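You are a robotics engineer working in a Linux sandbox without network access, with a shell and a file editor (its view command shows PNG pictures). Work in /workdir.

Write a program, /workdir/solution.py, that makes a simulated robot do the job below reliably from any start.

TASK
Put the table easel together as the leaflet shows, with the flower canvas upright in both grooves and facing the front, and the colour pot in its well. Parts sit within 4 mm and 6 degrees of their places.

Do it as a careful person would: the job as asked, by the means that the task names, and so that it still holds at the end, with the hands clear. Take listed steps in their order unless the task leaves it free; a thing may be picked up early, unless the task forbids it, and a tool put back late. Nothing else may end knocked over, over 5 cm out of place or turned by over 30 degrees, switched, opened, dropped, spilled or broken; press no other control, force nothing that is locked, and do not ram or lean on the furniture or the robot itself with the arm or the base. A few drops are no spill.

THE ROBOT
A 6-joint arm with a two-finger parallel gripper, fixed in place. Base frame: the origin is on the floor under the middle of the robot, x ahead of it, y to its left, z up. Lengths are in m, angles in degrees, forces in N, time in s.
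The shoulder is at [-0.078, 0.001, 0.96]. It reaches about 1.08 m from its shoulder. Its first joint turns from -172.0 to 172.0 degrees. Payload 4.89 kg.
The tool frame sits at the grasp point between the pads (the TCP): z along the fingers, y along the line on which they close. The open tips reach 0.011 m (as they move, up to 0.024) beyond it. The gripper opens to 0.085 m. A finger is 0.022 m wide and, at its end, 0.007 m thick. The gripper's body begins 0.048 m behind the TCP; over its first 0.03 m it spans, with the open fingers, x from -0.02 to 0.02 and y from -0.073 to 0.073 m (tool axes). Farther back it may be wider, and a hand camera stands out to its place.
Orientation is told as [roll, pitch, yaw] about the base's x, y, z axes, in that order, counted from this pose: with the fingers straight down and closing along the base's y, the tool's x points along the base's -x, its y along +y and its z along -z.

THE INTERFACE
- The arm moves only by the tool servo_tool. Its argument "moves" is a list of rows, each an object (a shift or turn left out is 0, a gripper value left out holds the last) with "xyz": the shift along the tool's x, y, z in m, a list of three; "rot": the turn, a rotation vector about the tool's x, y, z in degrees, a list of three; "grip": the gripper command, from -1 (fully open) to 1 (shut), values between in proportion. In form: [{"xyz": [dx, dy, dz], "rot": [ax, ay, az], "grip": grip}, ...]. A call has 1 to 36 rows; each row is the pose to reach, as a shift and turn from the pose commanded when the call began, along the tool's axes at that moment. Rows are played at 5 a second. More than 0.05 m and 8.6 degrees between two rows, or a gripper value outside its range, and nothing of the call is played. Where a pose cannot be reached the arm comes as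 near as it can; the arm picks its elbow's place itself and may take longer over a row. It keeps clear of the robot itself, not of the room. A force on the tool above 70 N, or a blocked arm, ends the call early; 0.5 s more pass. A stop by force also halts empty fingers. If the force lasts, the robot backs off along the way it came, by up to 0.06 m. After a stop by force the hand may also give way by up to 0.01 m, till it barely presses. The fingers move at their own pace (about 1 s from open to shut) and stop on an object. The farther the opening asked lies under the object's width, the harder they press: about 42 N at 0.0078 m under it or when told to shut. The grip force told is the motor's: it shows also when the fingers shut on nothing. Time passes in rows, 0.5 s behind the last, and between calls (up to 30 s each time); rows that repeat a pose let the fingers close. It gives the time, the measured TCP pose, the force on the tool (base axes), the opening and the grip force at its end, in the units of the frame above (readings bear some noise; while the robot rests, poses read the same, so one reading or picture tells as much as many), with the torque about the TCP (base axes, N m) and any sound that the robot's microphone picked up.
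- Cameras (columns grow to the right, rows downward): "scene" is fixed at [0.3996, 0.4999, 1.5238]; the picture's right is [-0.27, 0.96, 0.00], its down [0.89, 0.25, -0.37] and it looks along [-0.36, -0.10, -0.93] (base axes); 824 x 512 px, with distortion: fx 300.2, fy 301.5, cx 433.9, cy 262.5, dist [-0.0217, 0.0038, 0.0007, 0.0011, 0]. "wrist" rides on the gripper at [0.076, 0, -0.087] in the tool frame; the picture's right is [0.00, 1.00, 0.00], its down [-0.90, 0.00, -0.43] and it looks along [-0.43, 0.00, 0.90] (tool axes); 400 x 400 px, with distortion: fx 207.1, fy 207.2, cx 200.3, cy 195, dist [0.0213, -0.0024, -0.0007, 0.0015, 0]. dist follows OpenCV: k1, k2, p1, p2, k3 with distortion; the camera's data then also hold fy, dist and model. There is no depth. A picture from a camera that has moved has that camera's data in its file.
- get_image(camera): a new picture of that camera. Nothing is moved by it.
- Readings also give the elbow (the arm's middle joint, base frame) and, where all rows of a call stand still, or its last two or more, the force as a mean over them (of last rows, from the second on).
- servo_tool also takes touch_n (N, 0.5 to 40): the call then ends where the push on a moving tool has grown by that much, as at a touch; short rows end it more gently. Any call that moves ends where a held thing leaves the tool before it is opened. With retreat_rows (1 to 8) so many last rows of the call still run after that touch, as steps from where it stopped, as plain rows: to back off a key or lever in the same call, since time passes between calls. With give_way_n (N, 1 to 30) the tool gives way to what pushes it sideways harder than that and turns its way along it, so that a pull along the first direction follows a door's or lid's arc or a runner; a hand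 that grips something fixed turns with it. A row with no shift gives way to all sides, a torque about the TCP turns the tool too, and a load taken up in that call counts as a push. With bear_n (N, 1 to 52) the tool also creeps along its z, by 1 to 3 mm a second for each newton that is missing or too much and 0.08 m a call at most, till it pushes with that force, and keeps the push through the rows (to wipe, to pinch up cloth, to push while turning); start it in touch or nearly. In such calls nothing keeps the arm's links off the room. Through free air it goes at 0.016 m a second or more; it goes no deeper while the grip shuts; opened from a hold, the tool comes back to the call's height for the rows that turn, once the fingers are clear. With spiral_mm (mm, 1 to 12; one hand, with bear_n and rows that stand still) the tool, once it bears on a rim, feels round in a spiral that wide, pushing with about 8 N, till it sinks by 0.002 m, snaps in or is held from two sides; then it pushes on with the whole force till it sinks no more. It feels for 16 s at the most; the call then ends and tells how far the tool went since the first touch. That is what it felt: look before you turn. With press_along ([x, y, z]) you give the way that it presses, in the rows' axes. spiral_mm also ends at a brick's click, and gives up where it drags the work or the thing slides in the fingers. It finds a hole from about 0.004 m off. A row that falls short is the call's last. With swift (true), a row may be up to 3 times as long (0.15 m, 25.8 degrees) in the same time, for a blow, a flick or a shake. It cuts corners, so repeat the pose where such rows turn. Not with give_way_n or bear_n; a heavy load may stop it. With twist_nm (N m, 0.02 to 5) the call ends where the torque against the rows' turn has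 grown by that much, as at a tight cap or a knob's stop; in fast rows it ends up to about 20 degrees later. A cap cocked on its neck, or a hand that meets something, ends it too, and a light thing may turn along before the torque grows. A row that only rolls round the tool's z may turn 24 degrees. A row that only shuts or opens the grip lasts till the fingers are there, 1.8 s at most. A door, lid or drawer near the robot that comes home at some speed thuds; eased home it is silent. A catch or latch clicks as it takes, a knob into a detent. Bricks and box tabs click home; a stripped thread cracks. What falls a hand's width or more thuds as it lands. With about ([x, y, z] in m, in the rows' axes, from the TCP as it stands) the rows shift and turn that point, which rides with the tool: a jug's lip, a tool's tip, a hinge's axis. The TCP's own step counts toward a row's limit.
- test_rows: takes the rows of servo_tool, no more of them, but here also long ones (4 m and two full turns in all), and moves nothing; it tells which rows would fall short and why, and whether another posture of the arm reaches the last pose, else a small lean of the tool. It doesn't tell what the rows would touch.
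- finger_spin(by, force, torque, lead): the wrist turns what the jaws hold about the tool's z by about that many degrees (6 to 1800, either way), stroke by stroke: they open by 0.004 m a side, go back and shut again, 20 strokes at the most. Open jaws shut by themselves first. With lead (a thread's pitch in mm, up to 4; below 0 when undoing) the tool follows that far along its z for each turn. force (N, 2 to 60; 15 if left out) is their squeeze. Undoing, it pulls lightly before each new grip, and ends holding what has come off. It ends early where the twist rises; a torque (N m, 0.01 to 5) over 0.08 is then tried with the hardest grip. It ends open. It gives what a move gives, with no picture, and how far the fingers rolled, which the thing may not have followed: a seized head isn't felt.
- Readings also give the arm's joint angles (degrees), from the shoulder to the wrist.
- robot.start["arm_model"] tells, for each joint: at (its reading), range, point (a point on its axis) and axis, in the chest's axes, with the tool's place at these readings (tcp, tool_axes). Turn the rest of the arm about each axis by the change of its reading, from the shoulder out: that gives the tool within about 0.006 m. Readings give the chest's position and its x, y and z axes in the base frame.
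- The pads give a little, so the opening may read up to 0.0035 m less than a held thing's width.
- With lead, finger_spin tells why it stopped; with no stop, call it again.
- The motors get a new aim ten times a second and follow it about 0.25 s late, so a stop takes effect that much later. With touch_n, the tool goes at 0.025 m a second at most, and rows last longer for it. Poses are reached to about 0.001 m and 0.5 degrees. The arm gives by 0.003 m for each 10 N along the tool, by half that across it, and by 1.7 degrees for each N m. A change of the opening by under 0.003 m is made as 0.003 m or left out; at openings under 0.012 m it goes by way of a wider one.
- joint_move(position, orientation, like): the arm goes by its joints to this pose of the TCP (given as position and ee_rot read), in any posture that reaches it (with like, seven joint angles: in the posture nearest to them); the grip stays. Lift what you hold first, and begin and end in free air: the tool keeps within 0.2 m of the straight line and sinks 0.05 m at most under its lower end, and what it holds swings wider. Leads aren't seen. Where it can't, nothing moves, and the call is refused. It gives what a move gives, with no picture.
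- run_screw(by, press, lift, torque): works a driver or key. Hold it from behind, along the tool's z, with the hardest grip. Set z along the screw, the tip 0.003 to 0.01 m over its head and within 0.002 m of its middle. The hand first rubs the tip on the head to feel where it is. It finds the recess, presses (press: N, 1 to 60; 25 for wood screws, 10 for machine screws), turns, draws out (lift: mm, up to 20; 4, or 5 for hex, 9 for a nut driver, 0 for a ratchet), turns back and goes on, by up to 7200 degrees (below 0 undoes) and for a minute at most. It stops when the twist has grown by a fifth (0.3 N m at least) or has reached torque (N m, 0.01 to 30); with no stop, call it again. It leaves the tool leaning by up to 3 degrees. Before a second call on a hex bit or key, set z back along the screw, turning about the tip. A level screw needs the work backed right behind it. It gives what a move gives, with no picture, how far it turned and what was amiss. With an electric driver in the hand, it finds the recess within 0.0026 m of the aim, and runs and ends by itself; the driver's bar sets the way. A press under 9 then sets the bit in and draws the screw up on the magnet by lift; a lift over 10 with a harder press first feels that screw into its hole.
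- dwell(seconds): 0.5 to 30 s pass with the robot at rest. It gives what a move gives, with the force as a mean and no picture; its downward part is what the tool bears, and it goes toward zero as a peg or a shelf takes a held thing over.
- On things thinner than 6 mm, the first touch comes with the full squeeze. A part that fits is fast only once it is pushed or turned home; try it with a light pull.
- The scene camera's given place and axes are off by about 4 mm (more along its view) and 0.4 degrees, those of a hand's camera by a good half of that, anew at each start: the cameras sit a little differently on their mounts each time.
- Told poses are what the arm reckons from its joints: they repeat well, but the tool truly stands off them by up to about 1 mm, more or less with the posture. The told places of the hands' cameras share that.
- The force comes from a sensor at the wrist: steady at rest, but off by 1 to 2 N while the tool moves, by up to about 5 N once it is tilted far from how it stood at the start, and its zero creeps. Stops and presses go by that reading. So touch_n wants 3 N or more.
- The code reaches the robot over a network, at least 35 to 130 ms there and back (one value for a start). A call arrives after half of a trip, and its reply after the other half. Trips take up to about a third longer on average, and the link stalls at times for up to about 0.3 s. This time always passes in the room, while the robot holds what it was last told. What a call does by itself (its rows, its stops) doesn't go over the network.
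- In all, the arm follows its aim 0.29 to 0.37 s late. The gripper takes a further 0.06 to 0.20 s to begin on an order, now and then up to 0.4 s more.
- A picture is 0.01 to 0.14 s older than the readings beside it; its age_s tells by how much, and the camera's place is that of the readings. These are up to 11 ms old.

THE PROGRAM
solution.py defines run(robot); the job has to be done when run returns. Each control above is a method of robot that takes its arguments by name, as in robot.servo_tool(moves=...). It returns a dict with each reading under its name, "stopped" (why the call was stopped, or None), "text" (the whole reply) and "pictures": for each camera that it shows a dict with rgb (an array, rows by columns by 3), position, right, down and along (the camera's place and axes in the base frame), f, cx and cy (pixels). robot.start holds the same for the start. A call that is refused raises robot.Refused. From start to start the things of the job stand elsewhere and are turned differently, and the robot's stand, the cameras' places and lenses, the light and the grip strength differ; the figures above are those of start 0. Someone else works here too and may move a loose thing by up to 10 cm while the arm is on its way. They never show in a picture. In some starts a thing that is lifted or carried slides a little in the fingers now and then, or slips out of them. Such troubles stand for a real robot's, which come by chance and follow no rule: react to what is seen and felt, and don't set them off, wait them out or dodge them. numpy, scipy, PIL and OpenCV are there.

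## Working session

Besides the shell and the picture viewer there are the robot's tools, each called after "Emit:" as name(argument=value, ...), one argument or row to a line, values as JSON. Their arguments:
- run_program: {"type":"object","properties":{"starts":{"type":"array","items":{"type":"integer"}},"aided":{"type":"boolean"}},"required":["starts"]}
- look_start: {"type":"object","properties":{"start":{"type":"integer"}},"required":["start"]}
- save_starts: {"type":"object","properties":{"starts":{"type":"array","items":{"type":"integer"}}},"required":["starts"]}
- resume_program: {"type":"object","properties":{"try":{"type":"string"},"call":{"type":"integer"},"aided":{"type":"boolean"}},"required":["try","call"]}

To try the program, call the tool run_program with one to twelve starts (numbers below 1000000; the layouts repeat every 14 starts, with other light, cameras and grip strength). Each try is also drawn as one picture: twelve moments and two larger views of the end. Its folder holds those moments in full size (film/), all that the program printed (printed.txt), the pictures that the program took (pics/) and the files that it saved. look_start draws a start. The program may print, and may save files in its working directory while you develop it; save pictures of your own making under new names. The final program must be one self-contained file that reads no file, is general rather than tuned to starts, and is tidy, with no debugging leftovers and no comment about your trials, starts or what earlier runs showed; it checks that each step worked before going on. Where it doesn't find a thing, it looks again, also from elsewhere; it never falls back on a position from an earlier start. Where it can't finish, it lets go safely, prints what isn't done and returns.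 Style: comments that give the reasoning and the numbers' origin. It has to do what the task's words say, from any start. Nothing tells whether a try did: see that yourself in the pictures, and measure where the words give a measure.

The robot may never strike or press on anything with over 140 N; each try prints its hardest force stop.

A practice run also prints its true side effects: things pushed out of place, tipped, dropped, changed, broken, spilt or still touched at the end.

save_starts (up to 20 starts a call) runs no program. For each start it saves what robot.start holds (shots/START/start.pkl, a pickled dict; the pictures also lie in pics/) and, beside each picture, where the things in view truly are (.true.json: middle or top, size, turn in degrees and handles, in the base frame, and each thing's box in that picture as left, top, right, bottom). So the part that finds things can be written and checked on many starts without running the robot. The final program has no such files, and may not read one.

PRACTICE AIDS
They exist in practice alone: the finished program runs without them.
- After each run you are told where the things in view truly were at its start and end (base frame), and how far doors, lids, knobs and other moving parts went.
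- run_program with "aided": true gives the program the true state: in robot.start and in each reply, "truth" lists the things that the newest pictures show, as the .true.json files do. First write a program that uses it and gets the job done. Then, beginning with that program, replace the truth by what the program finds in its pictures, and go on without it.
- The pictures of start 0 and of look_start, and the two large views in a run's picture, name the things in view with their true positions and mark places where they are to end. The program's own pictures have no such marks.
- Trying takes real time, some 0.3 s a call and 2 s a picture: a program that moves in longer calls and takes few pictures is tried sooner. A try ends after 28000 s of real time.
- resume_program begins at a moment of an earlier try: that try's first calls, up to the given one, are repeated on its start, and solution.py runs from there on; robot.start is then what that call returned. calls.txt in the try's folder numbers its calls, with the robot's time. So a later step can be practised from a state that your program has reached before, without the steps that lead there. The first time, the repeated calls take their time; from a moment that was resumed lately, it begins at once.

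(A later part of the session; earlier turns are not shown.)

View /workdir/tmp/a.png

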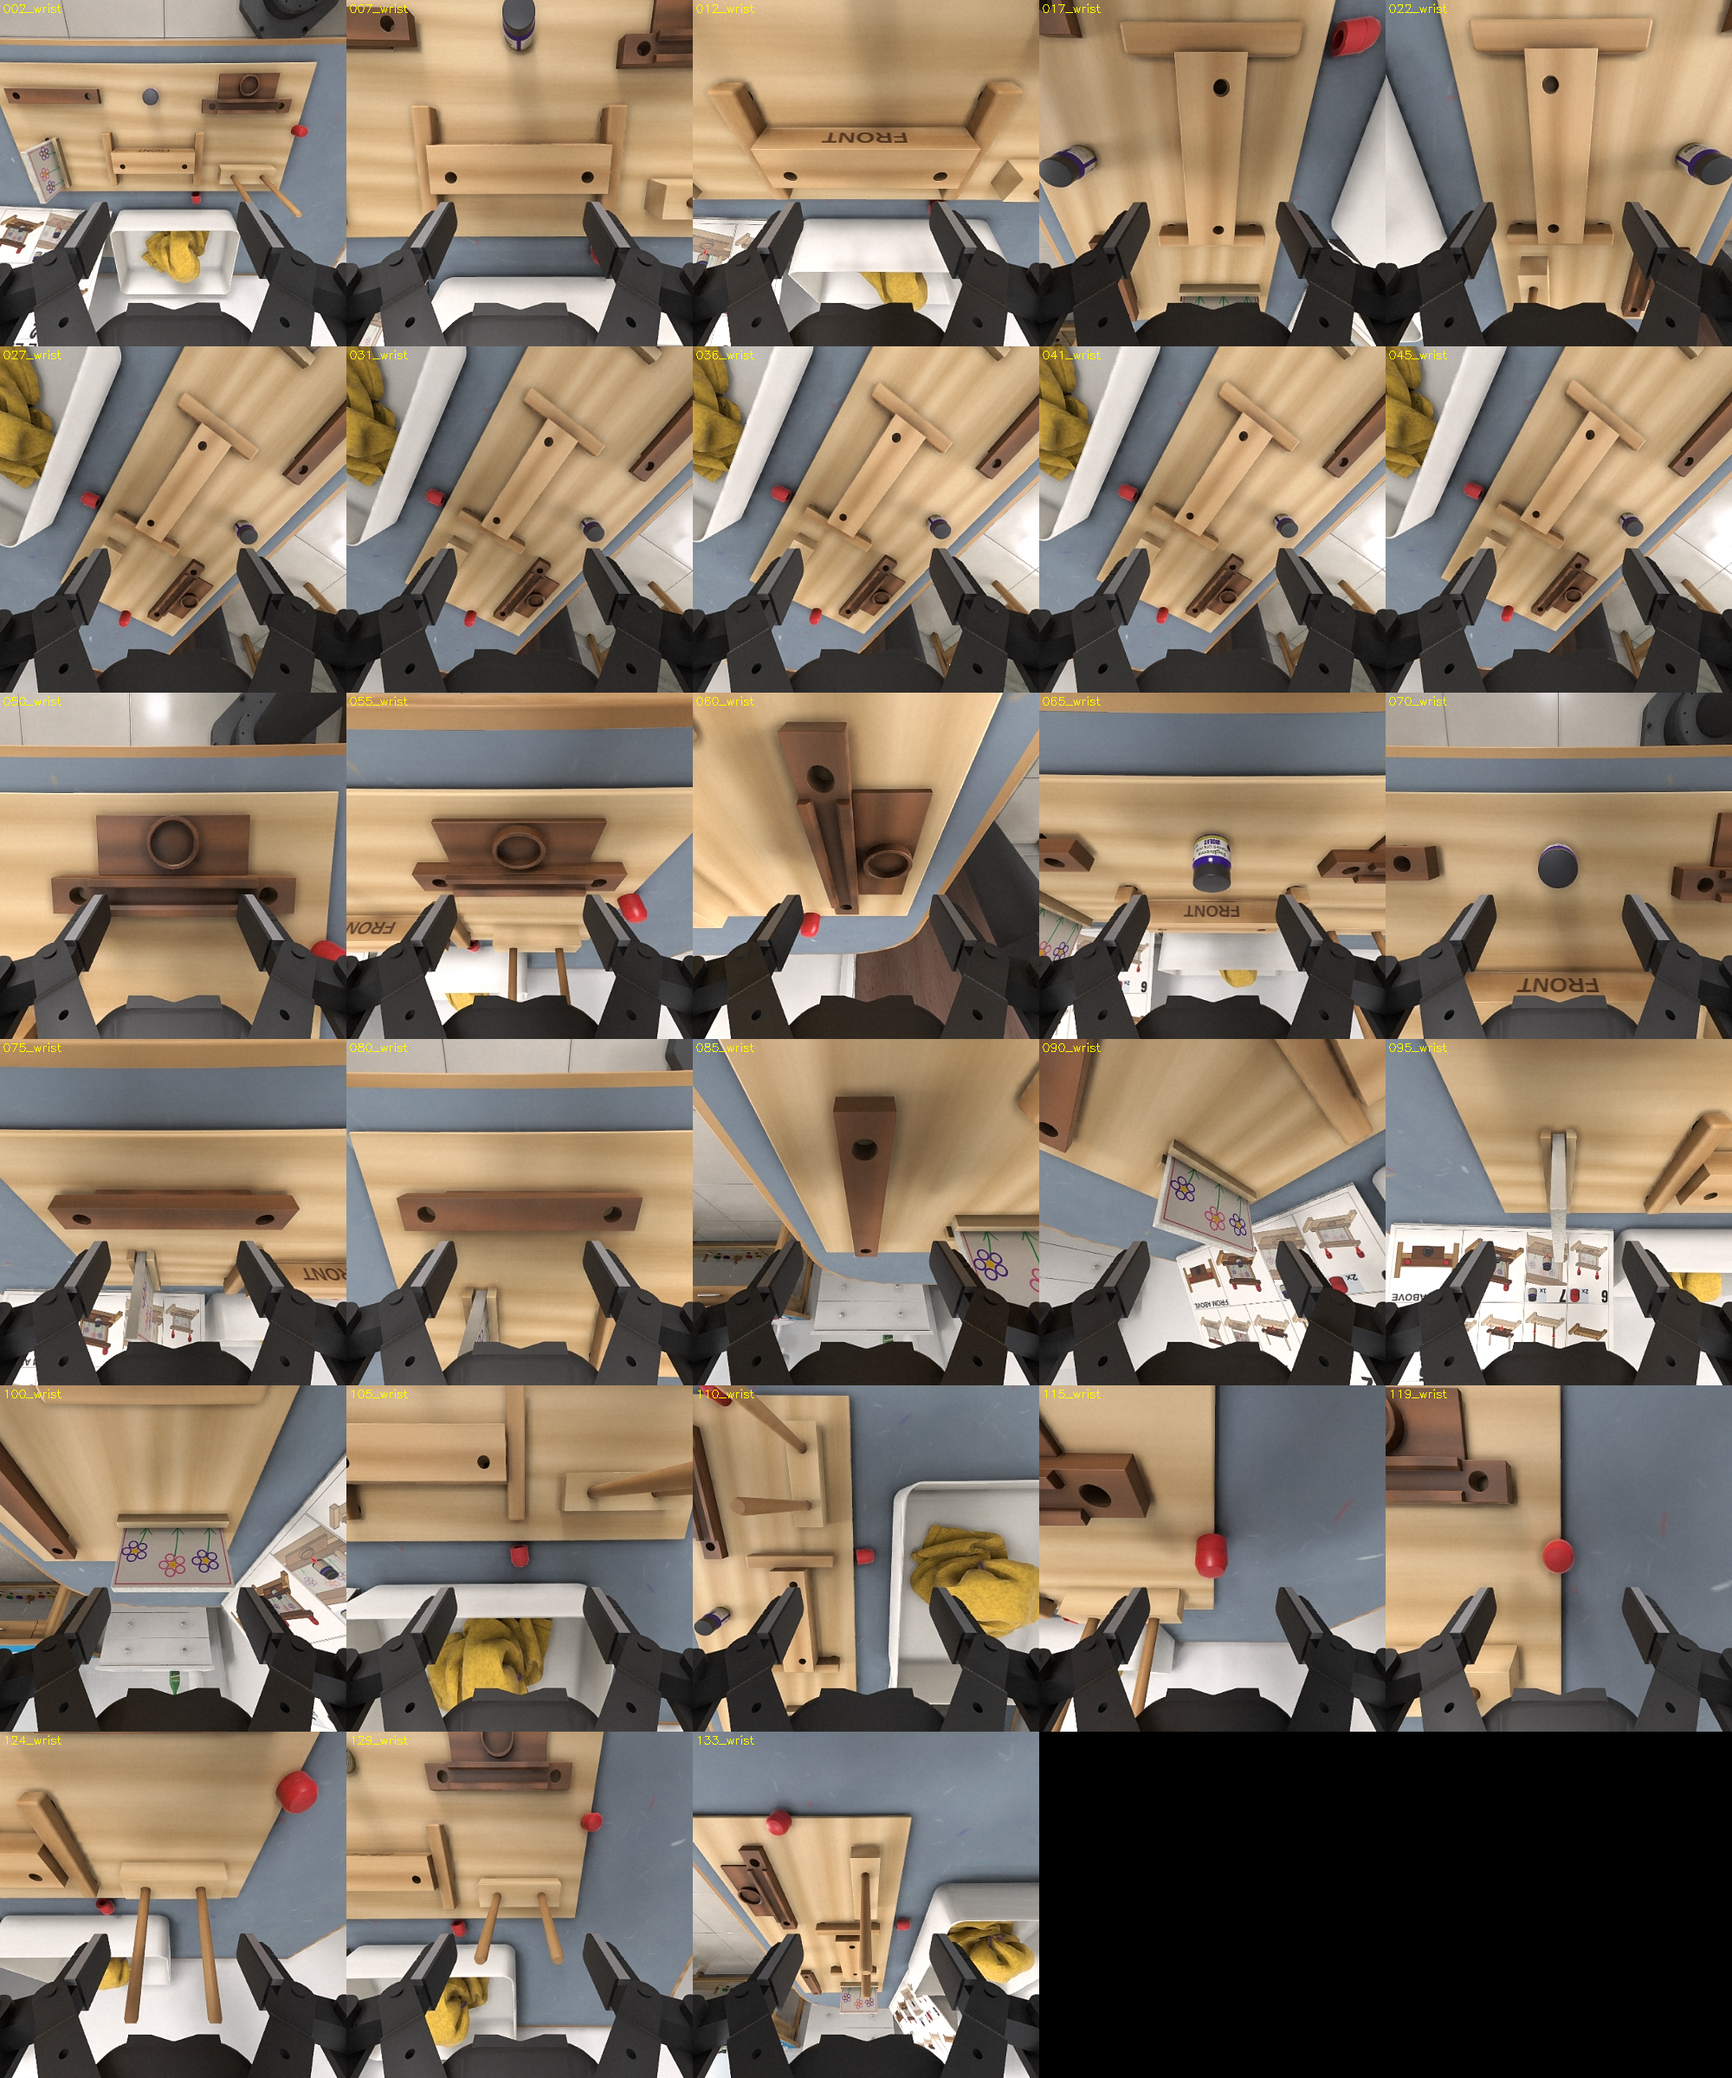

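View /workdir/tmp/b.png

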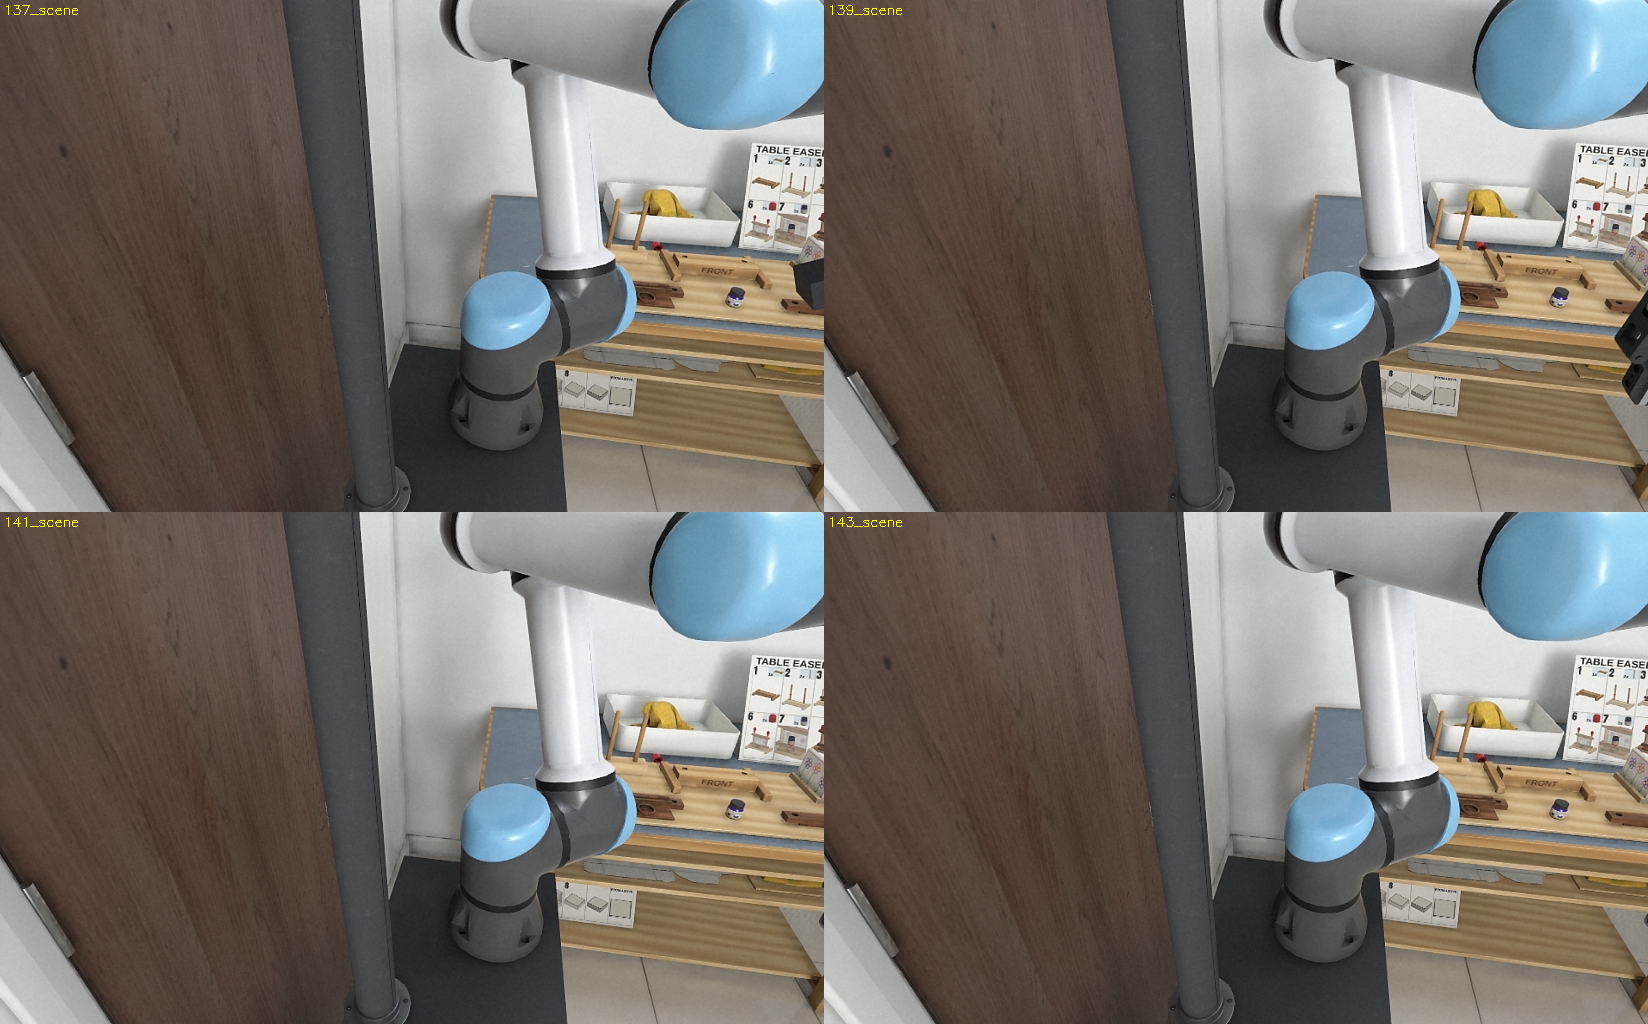

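```bash
cd /workdir; cat > tmp/cal.py <<'E'
import pickle,numpy as np,cv2,sys
from scipy.optimize import least_squares
from scipy.spatial.transform import Rotation as Rot
np.set_printoptions(precision=4,suppress=True,linewidth=200)
L=pickle.load(open('runs/004_start9/log.pkl','rb'))
L=[l for l in L if l['name']!='hand']
def cam(p,c):
    R=np.array([p['right'],p['down'],p['along']]).T
    u,_,vt=np.linalg.svd(R);R=u@vt
    return p['position']+R@c[:3], R@Rot.from_rotvec(c[3:6]).as_matrix()
def proj(p,c,X):
    o,R=cam(p,c);q=(X-o)@R;x=q[...,0]/q[...,2];y=q[...,1]/q[...,2];r=x*x+y*y;k1,k2,p1,p2,_=p['dist'];g=1+k1*r+k2*r*r
    return np.stack([p['f']*(x*g+2*p1*x*y+p2*(r+2*x*x))+p['cx'],p['fy']*(y*g+p1*(r+2*y*y)+2*p2*x*y)+p['cy']],-1)
def rect(p,c,o,a,b,n,m,res=.0002):
    U,V=np.meshgrid((np.arange(n)-n//2)*res,(np.arange(m)-m//2)*res)
    uv=proj(p,c,np.array(o)+U[...,None]*np.array(a)+V[...,None]*np.array(b)).astype(np.float32)
    return cv2.remap(p['rgb'],uv[...,0],uv[...,1],cv2.INTER_CUBIC)
if __name__=='__main__':
    H=np.array([[.52,.607,.785],[.67,.607,.785]]);c=np.zeros(6)
    for it in range(3):
        obs=[]
        for i in (0,1,2,3,4,5,6,7):
            for k in (0,1):
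                im=rect(L[i]['pic'],c,H[k],(1,0,0),(0,1,0),200,200)[...,0].astype(float)
                m=(im<np.median(im)*.66).astype(np.uint8);n,lab,st,ce=cv2.connectedComponentsWithStats(m)
                j=[j for j in range(1,n) if 1500<st[j,4]<5000 and np.hypot(*(ce[j]-100))<60]
                if j:
                    X=H[k]+np.r_[(ce[j[0]]-100)*.0002,0];obs.append((i,k,proj(L[i]['pic'],c,X)))
                    if it==2: print(i,k,(X-H[k])*1000,2*np.sqrt(st[j[0],4]/np.pi)*.2)
        def f(x):
            return np.r_[np.concatenate([proj(L[i]['pic'],x[:6],x[6:].reshape(2,3)[k])-uv for i,k,uv in obs])/.3,x[:3]/.004,x[3:6]/.006]
        r=least_squares(f,np.r_[c,H.ravel()]);c=r.x[:6];H=r.x[6:].reshape(2,3);print(c,H,np.sqrt(np.mean(r.fun**2))*.3)
    np.save('tmp/c9.npy',c)
E
python3 tmp/cal.py
```

```text
[ 0.0006 -0.0029  0.0011 -0.0021 -0.0002  0.0034] [[0.5237 0.5948 0.7837]
 [0.6679 0.5943 0.7833]] 0.12031226307596032
[ 0.0003 -0.0028  0.0008 -0.0013  0.0007  0.0034] [[0.5237 0.5949 0.7836]
 [0.6682 0.5944 0.7832]] 0.13213578361641468
0 0 [-0.0384 -0.4587  0.    ] 12.475608279696276
0 1 [-0.2378 -0.4519  0.    ] 12.49600327169933
1 0 [-0.2406 -0.1938  0.    ] 12.794048455088504
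1 1 [-0.2038 -0.0346  0.    ] 12.639861473662132
2 0 [ 0.0905 -0.1222  0.    ] 12.639861473662132
2 1 [ 0.2308 -0.0281  0.    ] 12.518399385145205
3 0 [0.1153 0.0968 0.    ] 12.595461375987831
3 1 [0.1405 0.1147 0.    ] 12.760167435450548
4 0 [-0.1034  0.0795  0.    ] 12.920803732960056
4 1 [0.0731 0.1056 0.    ] 12.587371804584293
5 0 [ 0.0623 -0.0419  0.    ] 12.601525146559425
5 1 [-0.0601 -0.2039  0.    ] 12.532630619248685
6 0 [-0.0671  0.0707  0.    ] 12.768147528435371
6 1 [-0.2268  0.0147  0.    ] 12.623734052135802
7 0 [-0.0963  0.1034  0.    ] 12.859562670254498
7 1 [-0.1186  0.0504  0.    ] 12.617680954663768
[ 0.0003 -0.0028  0.0008 -0.0013  0.0007  0.0034] [[0.5237 0.5949 0.7836]
 [0.6681 0.5944 0.7832]] 0.13404608484537556
```

```bash
cd /workdir; cat > tmp/meas.py <<'E'
from cal import *
c=np.load('tmp/c9.npy')
def show(i,o,a,b,w,h,res=.00016):
    n=int(w/res);m=int(h/res)
    im=rect(L[i]['pic'],c,o,a,b,n,m,res)[...,::-1].copy()
    im=(255*(im/255.)**.7).astype(np.uint8)
    for k in range(-30,31):
        x=int(round(n//2+k*.01/res));y=int(round(m//2+k*.01/res))
        ov=im.copy();cv2.line(ov,(x,0),(x,m),(255,255,0),1);cv2.line(ov,(0,y),(n,y),(255,255,0),1);im=cv2.addWeighted(im,.7,ov,.3,0)
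        cv2.putText(im,str(k*10),(x+1,10),0,.35,(255,0,0));cv2.putText(im,str(k*10),(0,y-1),0,.35,(255,0,0))
    return im
if __name__=='__main__':
    for i,l in enumerate(L): print(i,l['name'],end='; ')
    X=(1,0,0);Y=(0,1,0);Z=(0,0,1)
    o=np.array([.3958,.4435,0]);dz=-.0012
    ims=[show(10,o+[0,0,.7605+dz],X,Y,.22,.09),show(10,o+[0,0,.769+dz],X,Y,.22,.09),show(11,o+[0,-.038,.749+dz],X,Z,.22,.06)]
    cv2.imwrite('tmp/a.png',np.vstack(ims))
    ims=[show(12,o+[.092,0,.749+dz],Y,Z,.11,.08),show(12,o+[.06,0,.749+dz],Y,Z,.11,.08)]
    o=np.array([.7958,.4475,0])
    cv2.imwrite('tmp/b.png',np.vstack([np.hstack(ims),show(16,o+[0,0,.769+dz],X,Y,.22,.05)[:,:1374],show(15,o+[0,-.014,.749+dz],X,Z,.22,.06)[:,:1374]]))
E
PYTHONPATH=tmp python3 tmp/meas.py
```

```text
Traceback (most recent call last):
  File "/workdir/tmp/meas.py", line 1, in <module>
    from cal import *
  File "/workdir/tmp/cal.py", line 1, in <module>
    import pickle,numpy as np,cv2,sys
ModuleNotFoundError: No module named 'cv2'
```

View /workdir/tmp/a.png

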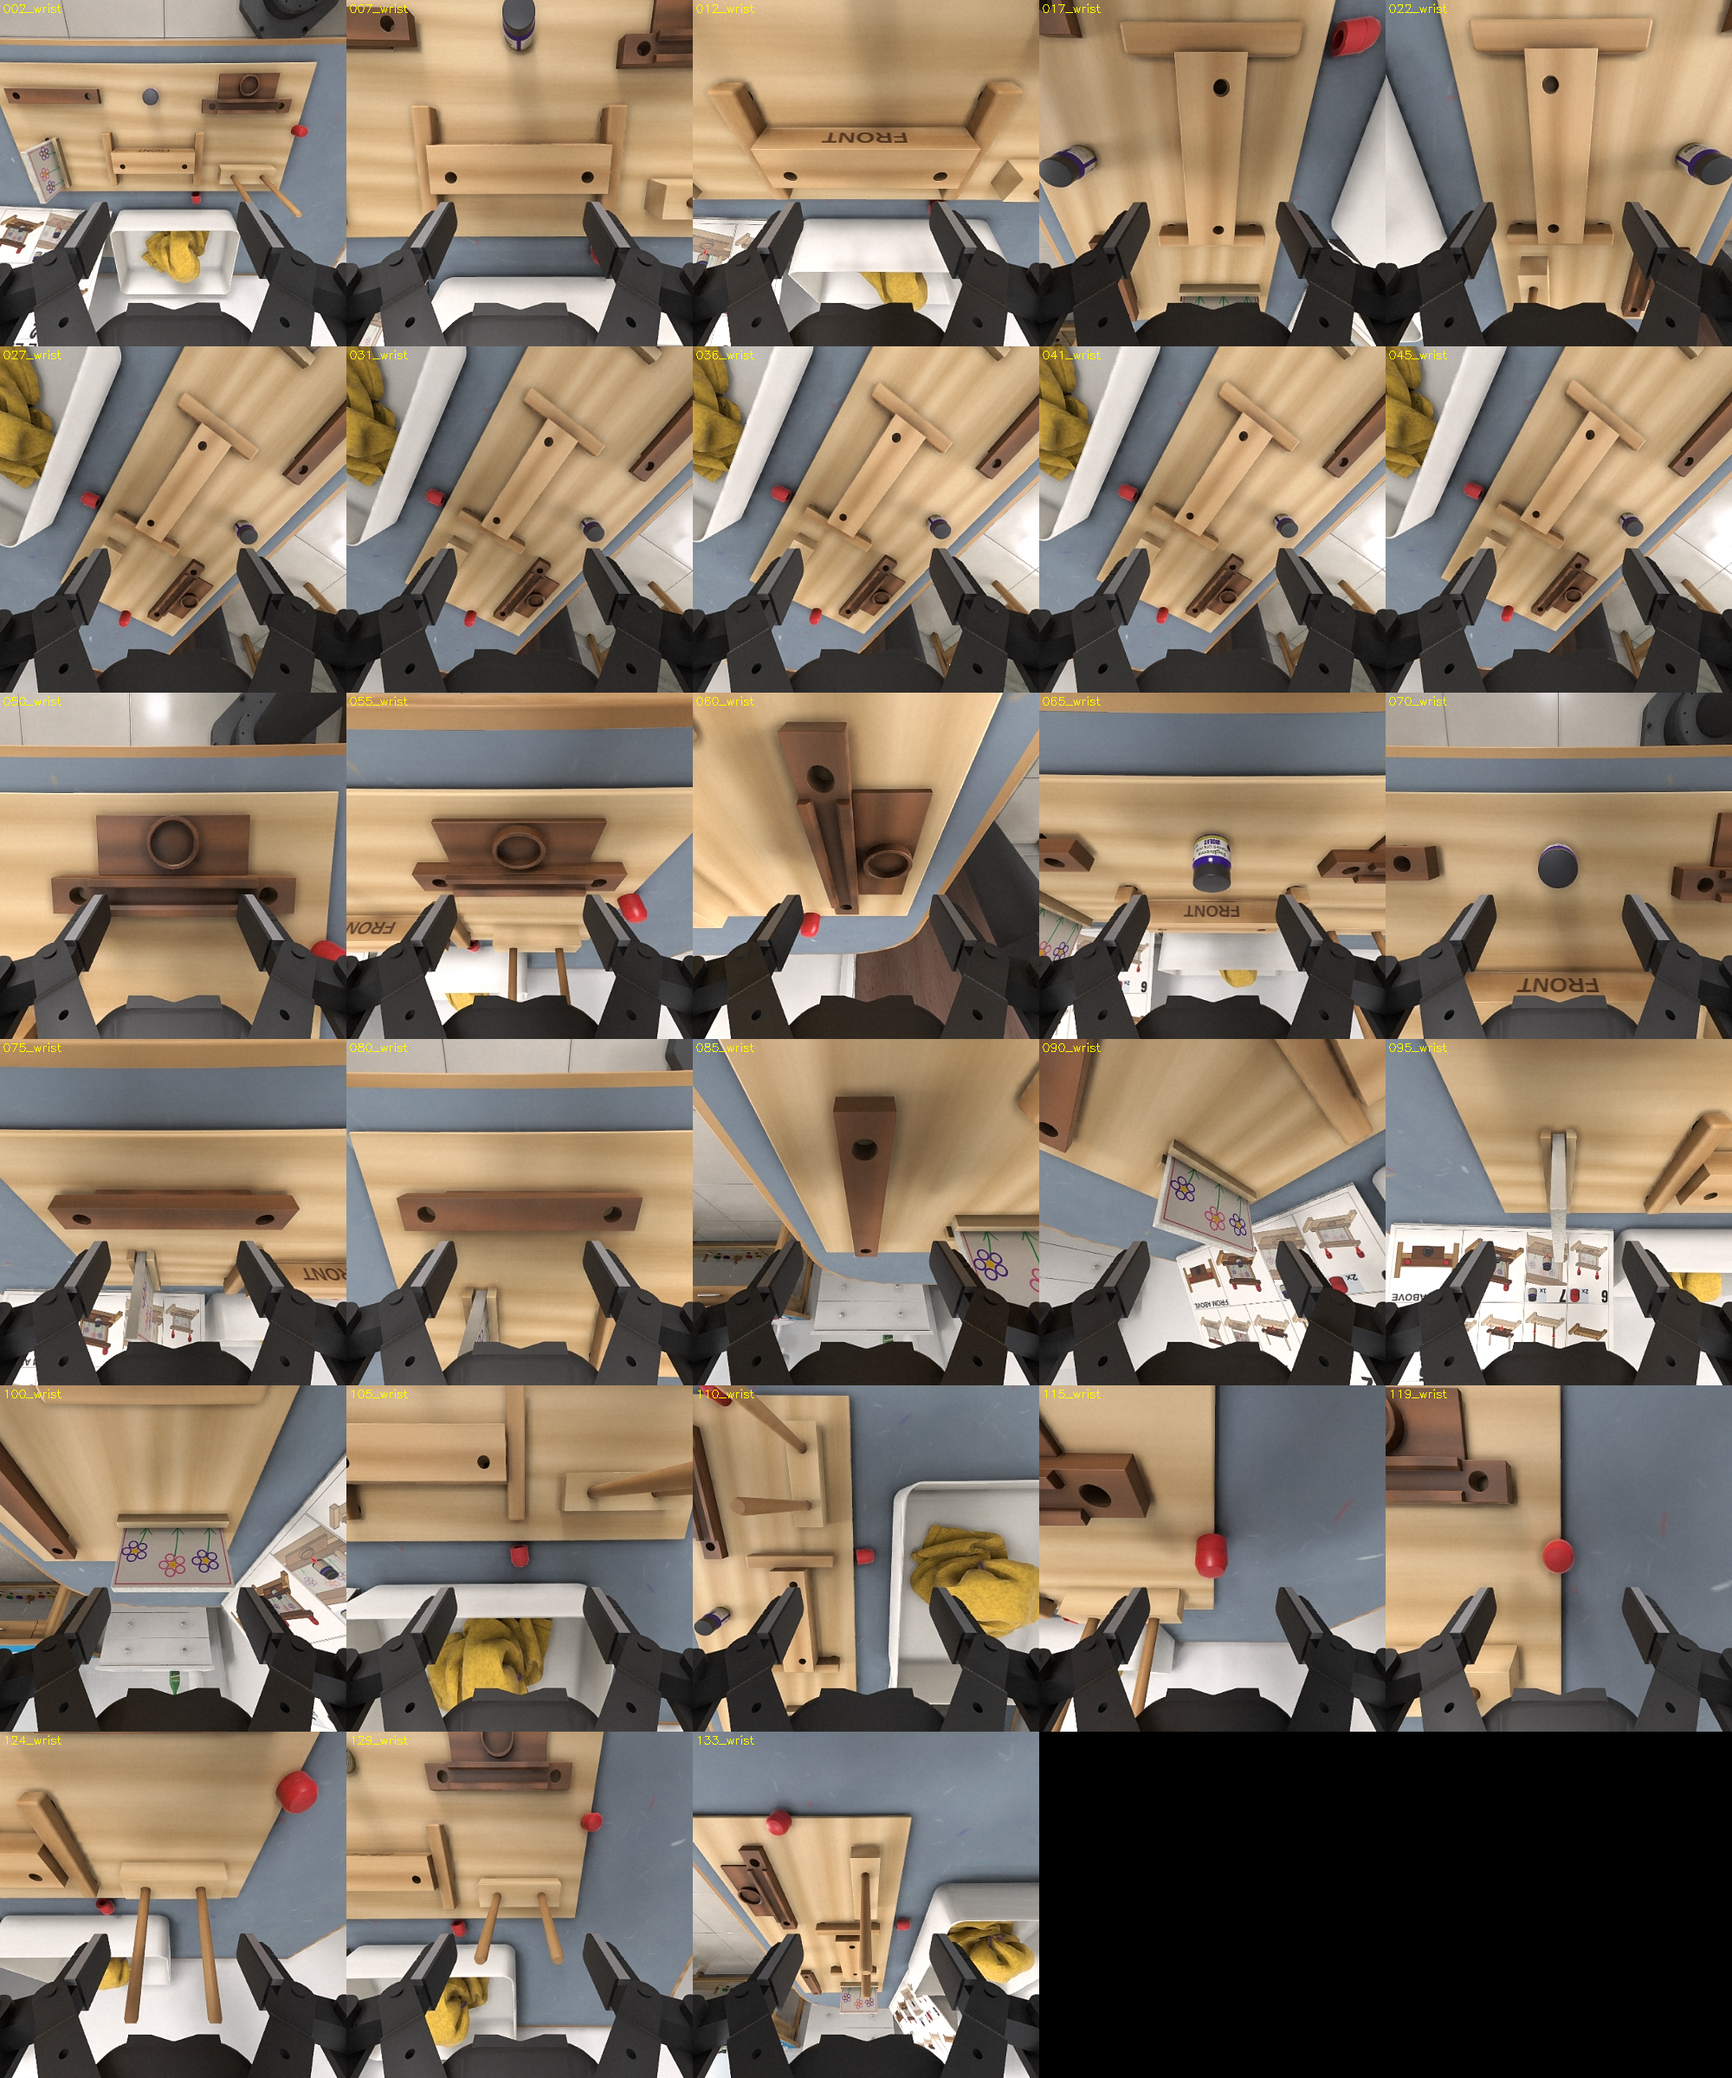

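View /workdir/tmp/b.png

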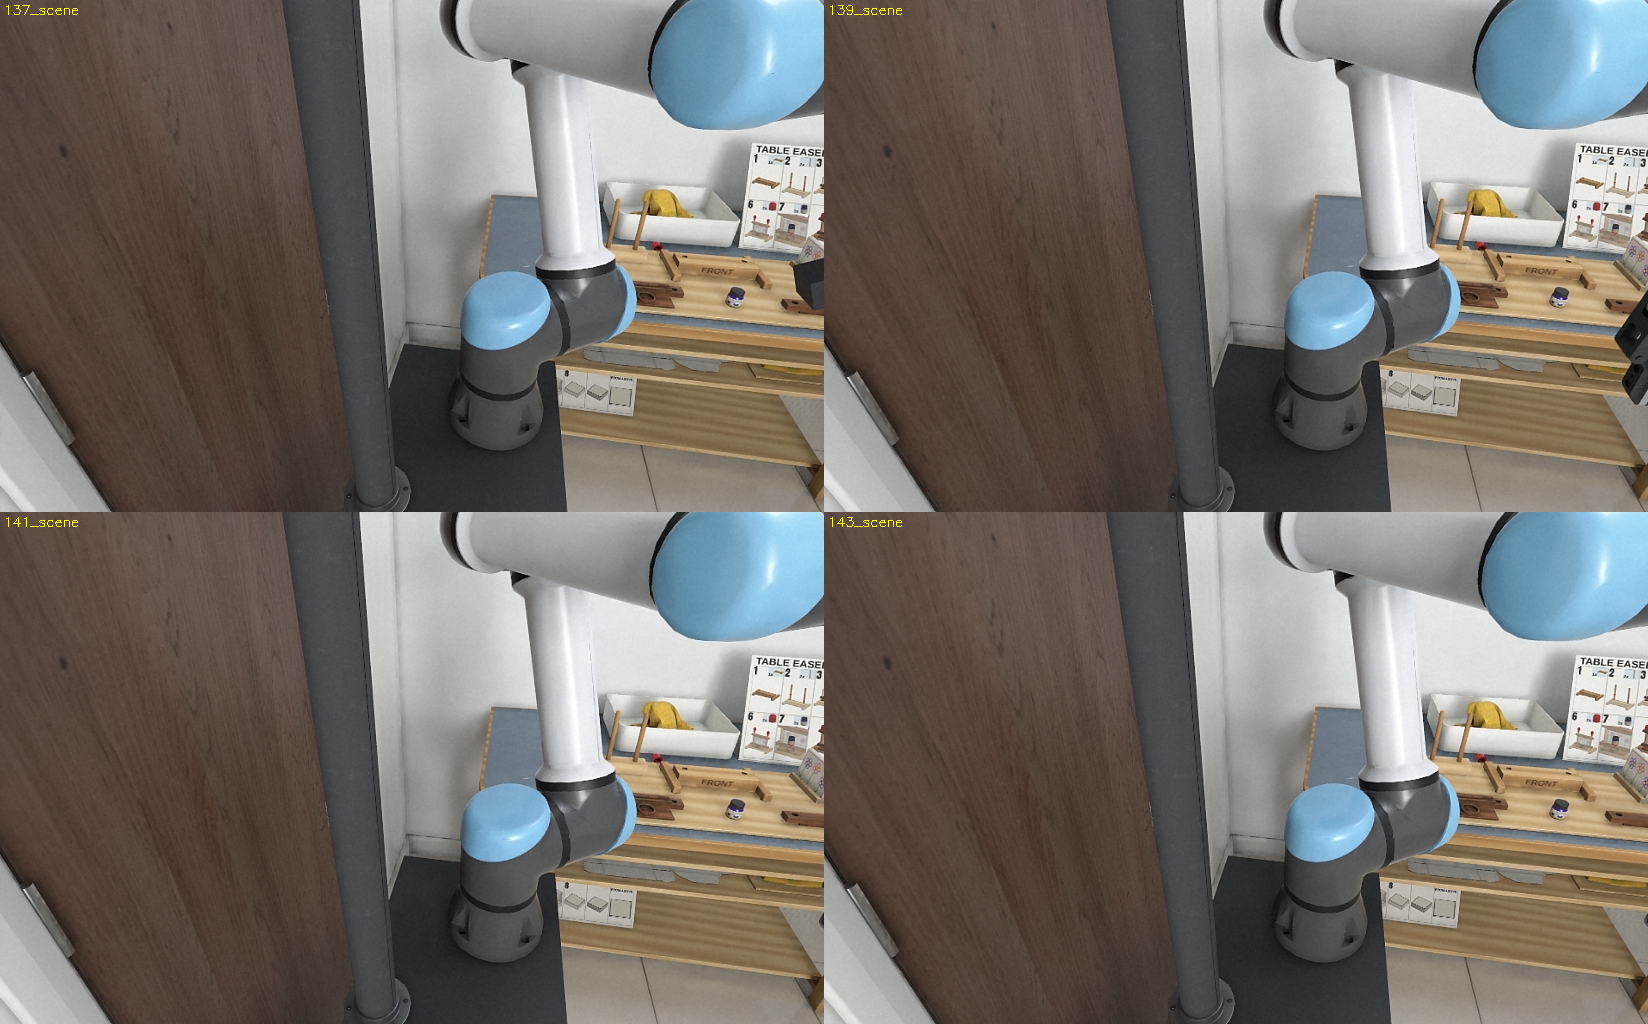

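```bash
cd /workdir; python3 tmp/meas.py
```

```text
0 over; 1 foot; 2 foot; 3 foot; 4 foot; 5 foot; 6 ledge; 7 ledge; 8 ledge; 9 ledge; 10 ledge; 11 ledge; 12 ledge; 13 pot; 14 pot; 15 bar; 16 bar; 17 bar; 18 canvas; 19 canvas; 20 canvas; 21 knob; 22 knob; 23 knob; 24 knob; 25 posts; 26 posts; 27 posts; 
```

View /workdir/tmp/a.png

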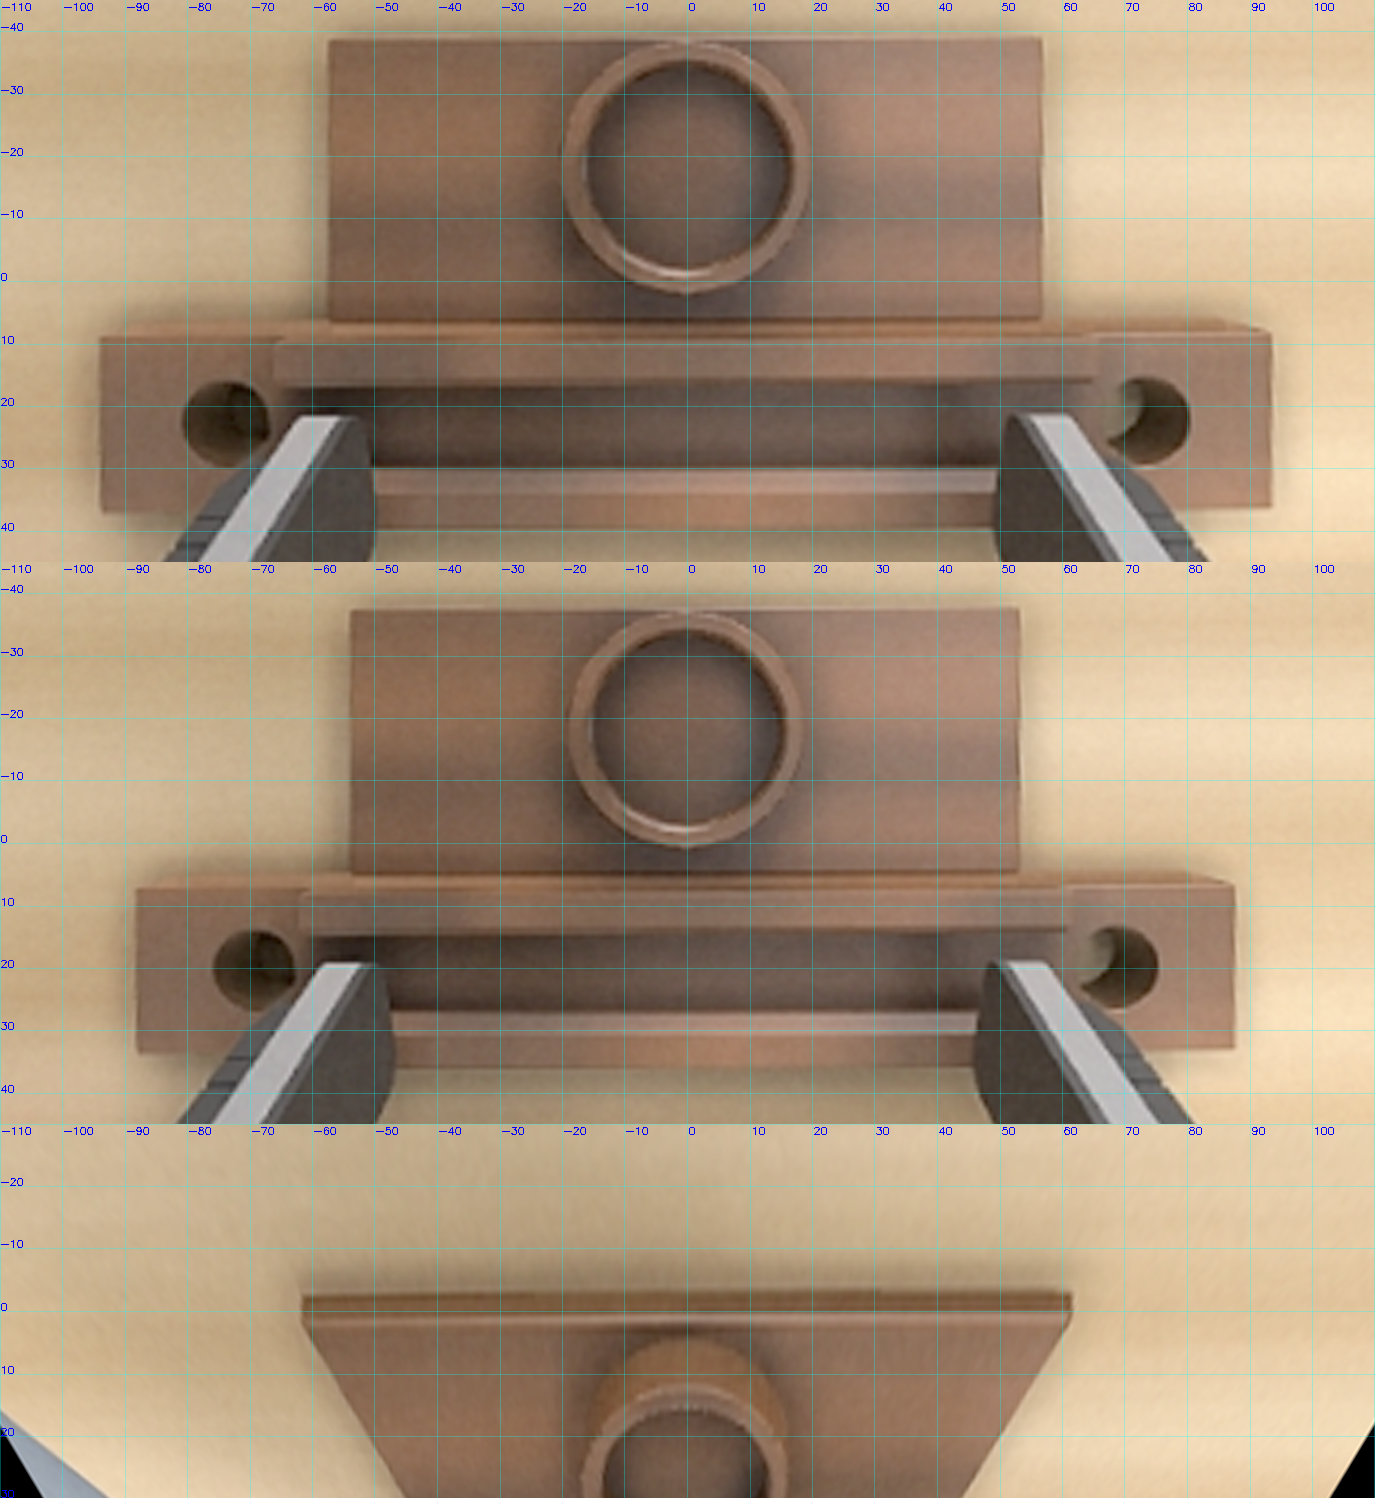

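View /workdir/tmp/b.png

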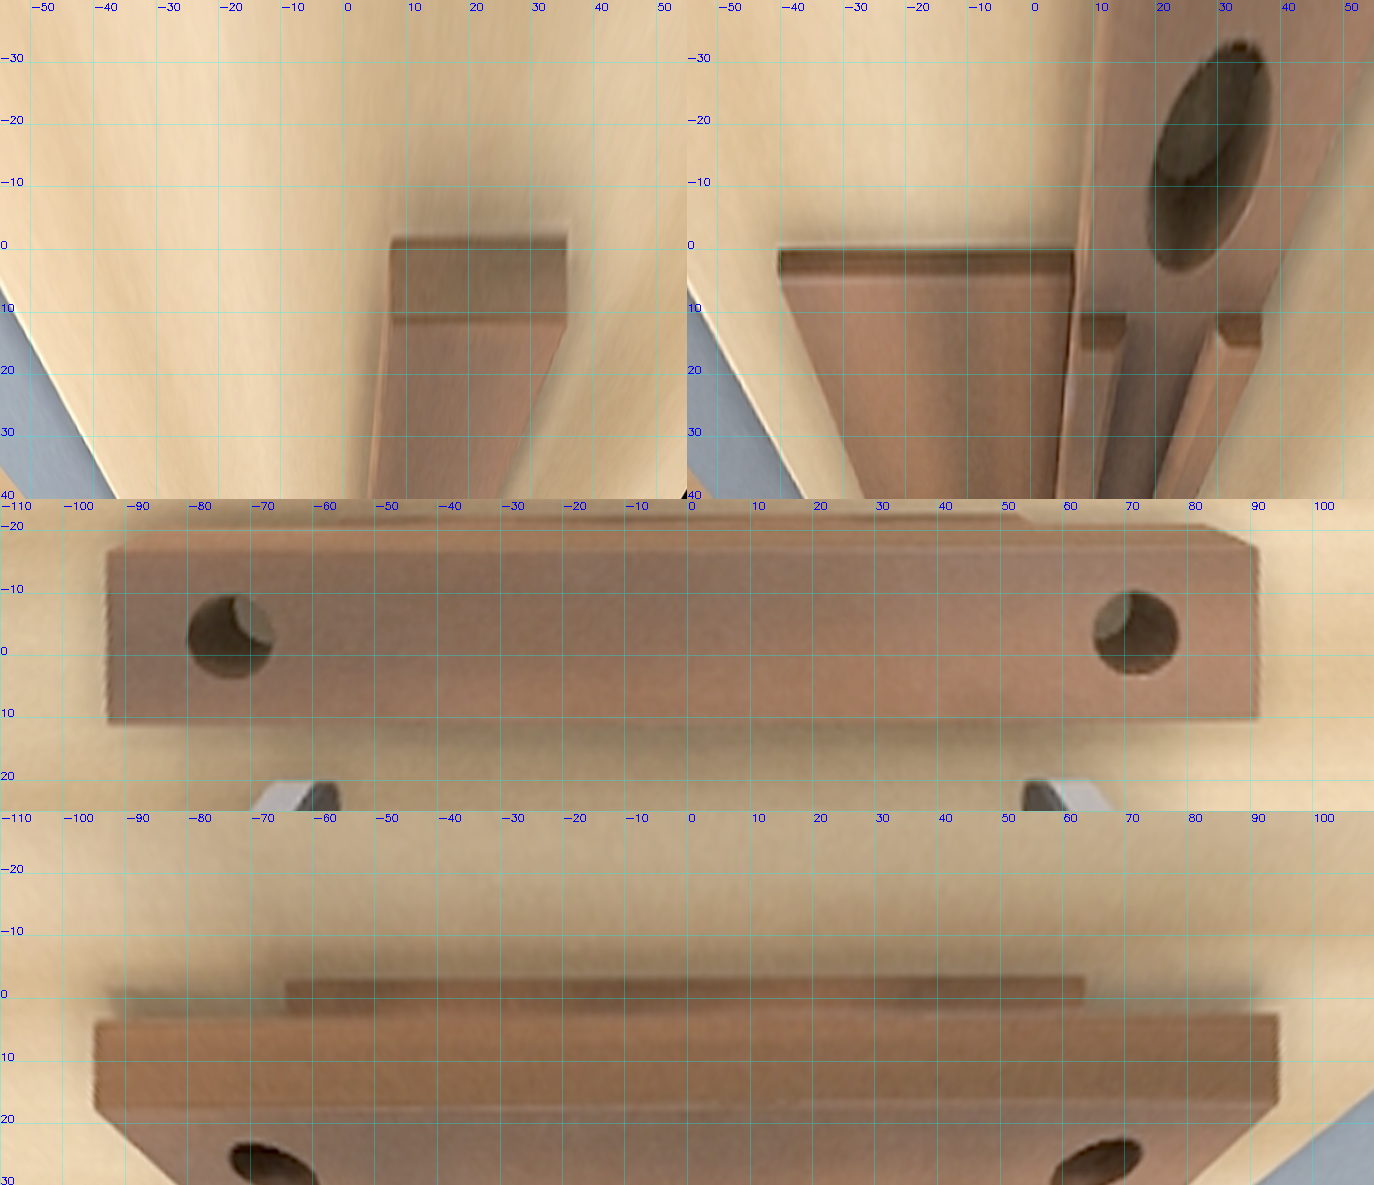

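```bash
cd /workdir; cat > tmp/meas2.py <<'E'
from meas import *
for l in L[::3]:
    p=l['pic'];R=l['R'];print(R.T@(p['position']-l['p']),R.T@p['along'],R.T@p['right'],p['age_s'])
X=(1,0,0);Y=(0,1,0);Z=(0,0,1);dz=-.0015
o=np.array([.5959,.5946,0])
r=.00025
a=np.hstack([show(1,o+[0,0,.785+dz],X,Y,.26,.16,r),show(25,[.3705,.612,.80+dz],X,Z,.16,.3,r)[200:840]])
b=np.hstack([show(2,o+[0,-.03,.749+dz],X,Z,.26,.1,r),show(25,[.3705,.627,.91+dz],X,Z,.16,.1,r)])
r=.000125
d=np.hstack([show(13,[.595,.445,.768+dz],X,Z,.06,.06,r),show(23,[.267,.519,.762+dz],X,Z,.05,.06,r),show(21,[.487,.707,.752+dz],X,Y,.05,.06,r),show(22,[.487,.707,.752+dz],X,Y,.05,.06,r)])
w=min(a.shape[1],b.shape[1],d.shape[1])
cv2.imwrite('tmp/a.png',np.vstack([a[:,:w],b[:,:w],d[:,:w]]))
E
python3 tmp/meas2.py
```

```text
[ 0.0767 -0.0001 -0.0856] [-0.4305  0.0009  0.9026] [ 0.0004  1.     -0.0008] 0.019
[ 0.0756 -0.0014 -0.0855] [-0.4301  0.0014  0.9028] [ 0.0021  1.     -0.0006] 0.043
[ 0.075   0.0009 -0.0856] [-0.4311 -0.0002  0.9022] [0.0018 1.     0.0011] 0.034
[ 0.0752  0.0012 -0.0855] [-0.4318  0.      0.902 ] [0.0012 1.     0.0004] 0.036
[ 0.0766  0.0013 -0.0858] [-0.4313 -0.0001  0.9023] [-0.0001  1.      0.0001] 0.019
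[ 0.0774  0.0001 -0.0863] [-0.4305  0.0017  0.9027] [ 0.0002  1.     -0.0018] 0.035
[ 0.0769 -0.0011 -0.0857] [-0.4302  0.0008  0.9027] [ 0.0008  1.     -0.0005] 0.031
[ 0.0767  0.0001 -0.0858] [-0.4297  0.0012  0.9029] [ 0.0017  1.     -0.0005] 0.033
[ 0.0762 -0.     -0.0854] [-0.431   0.0006  0.9023] [ 0.0002  1.     -0.0005] 0.021
[ 0.0765 -0.001  -0.0855] [-0.43   -0.      0.9028] [0.0003 1.     0.0002] 0.023
```

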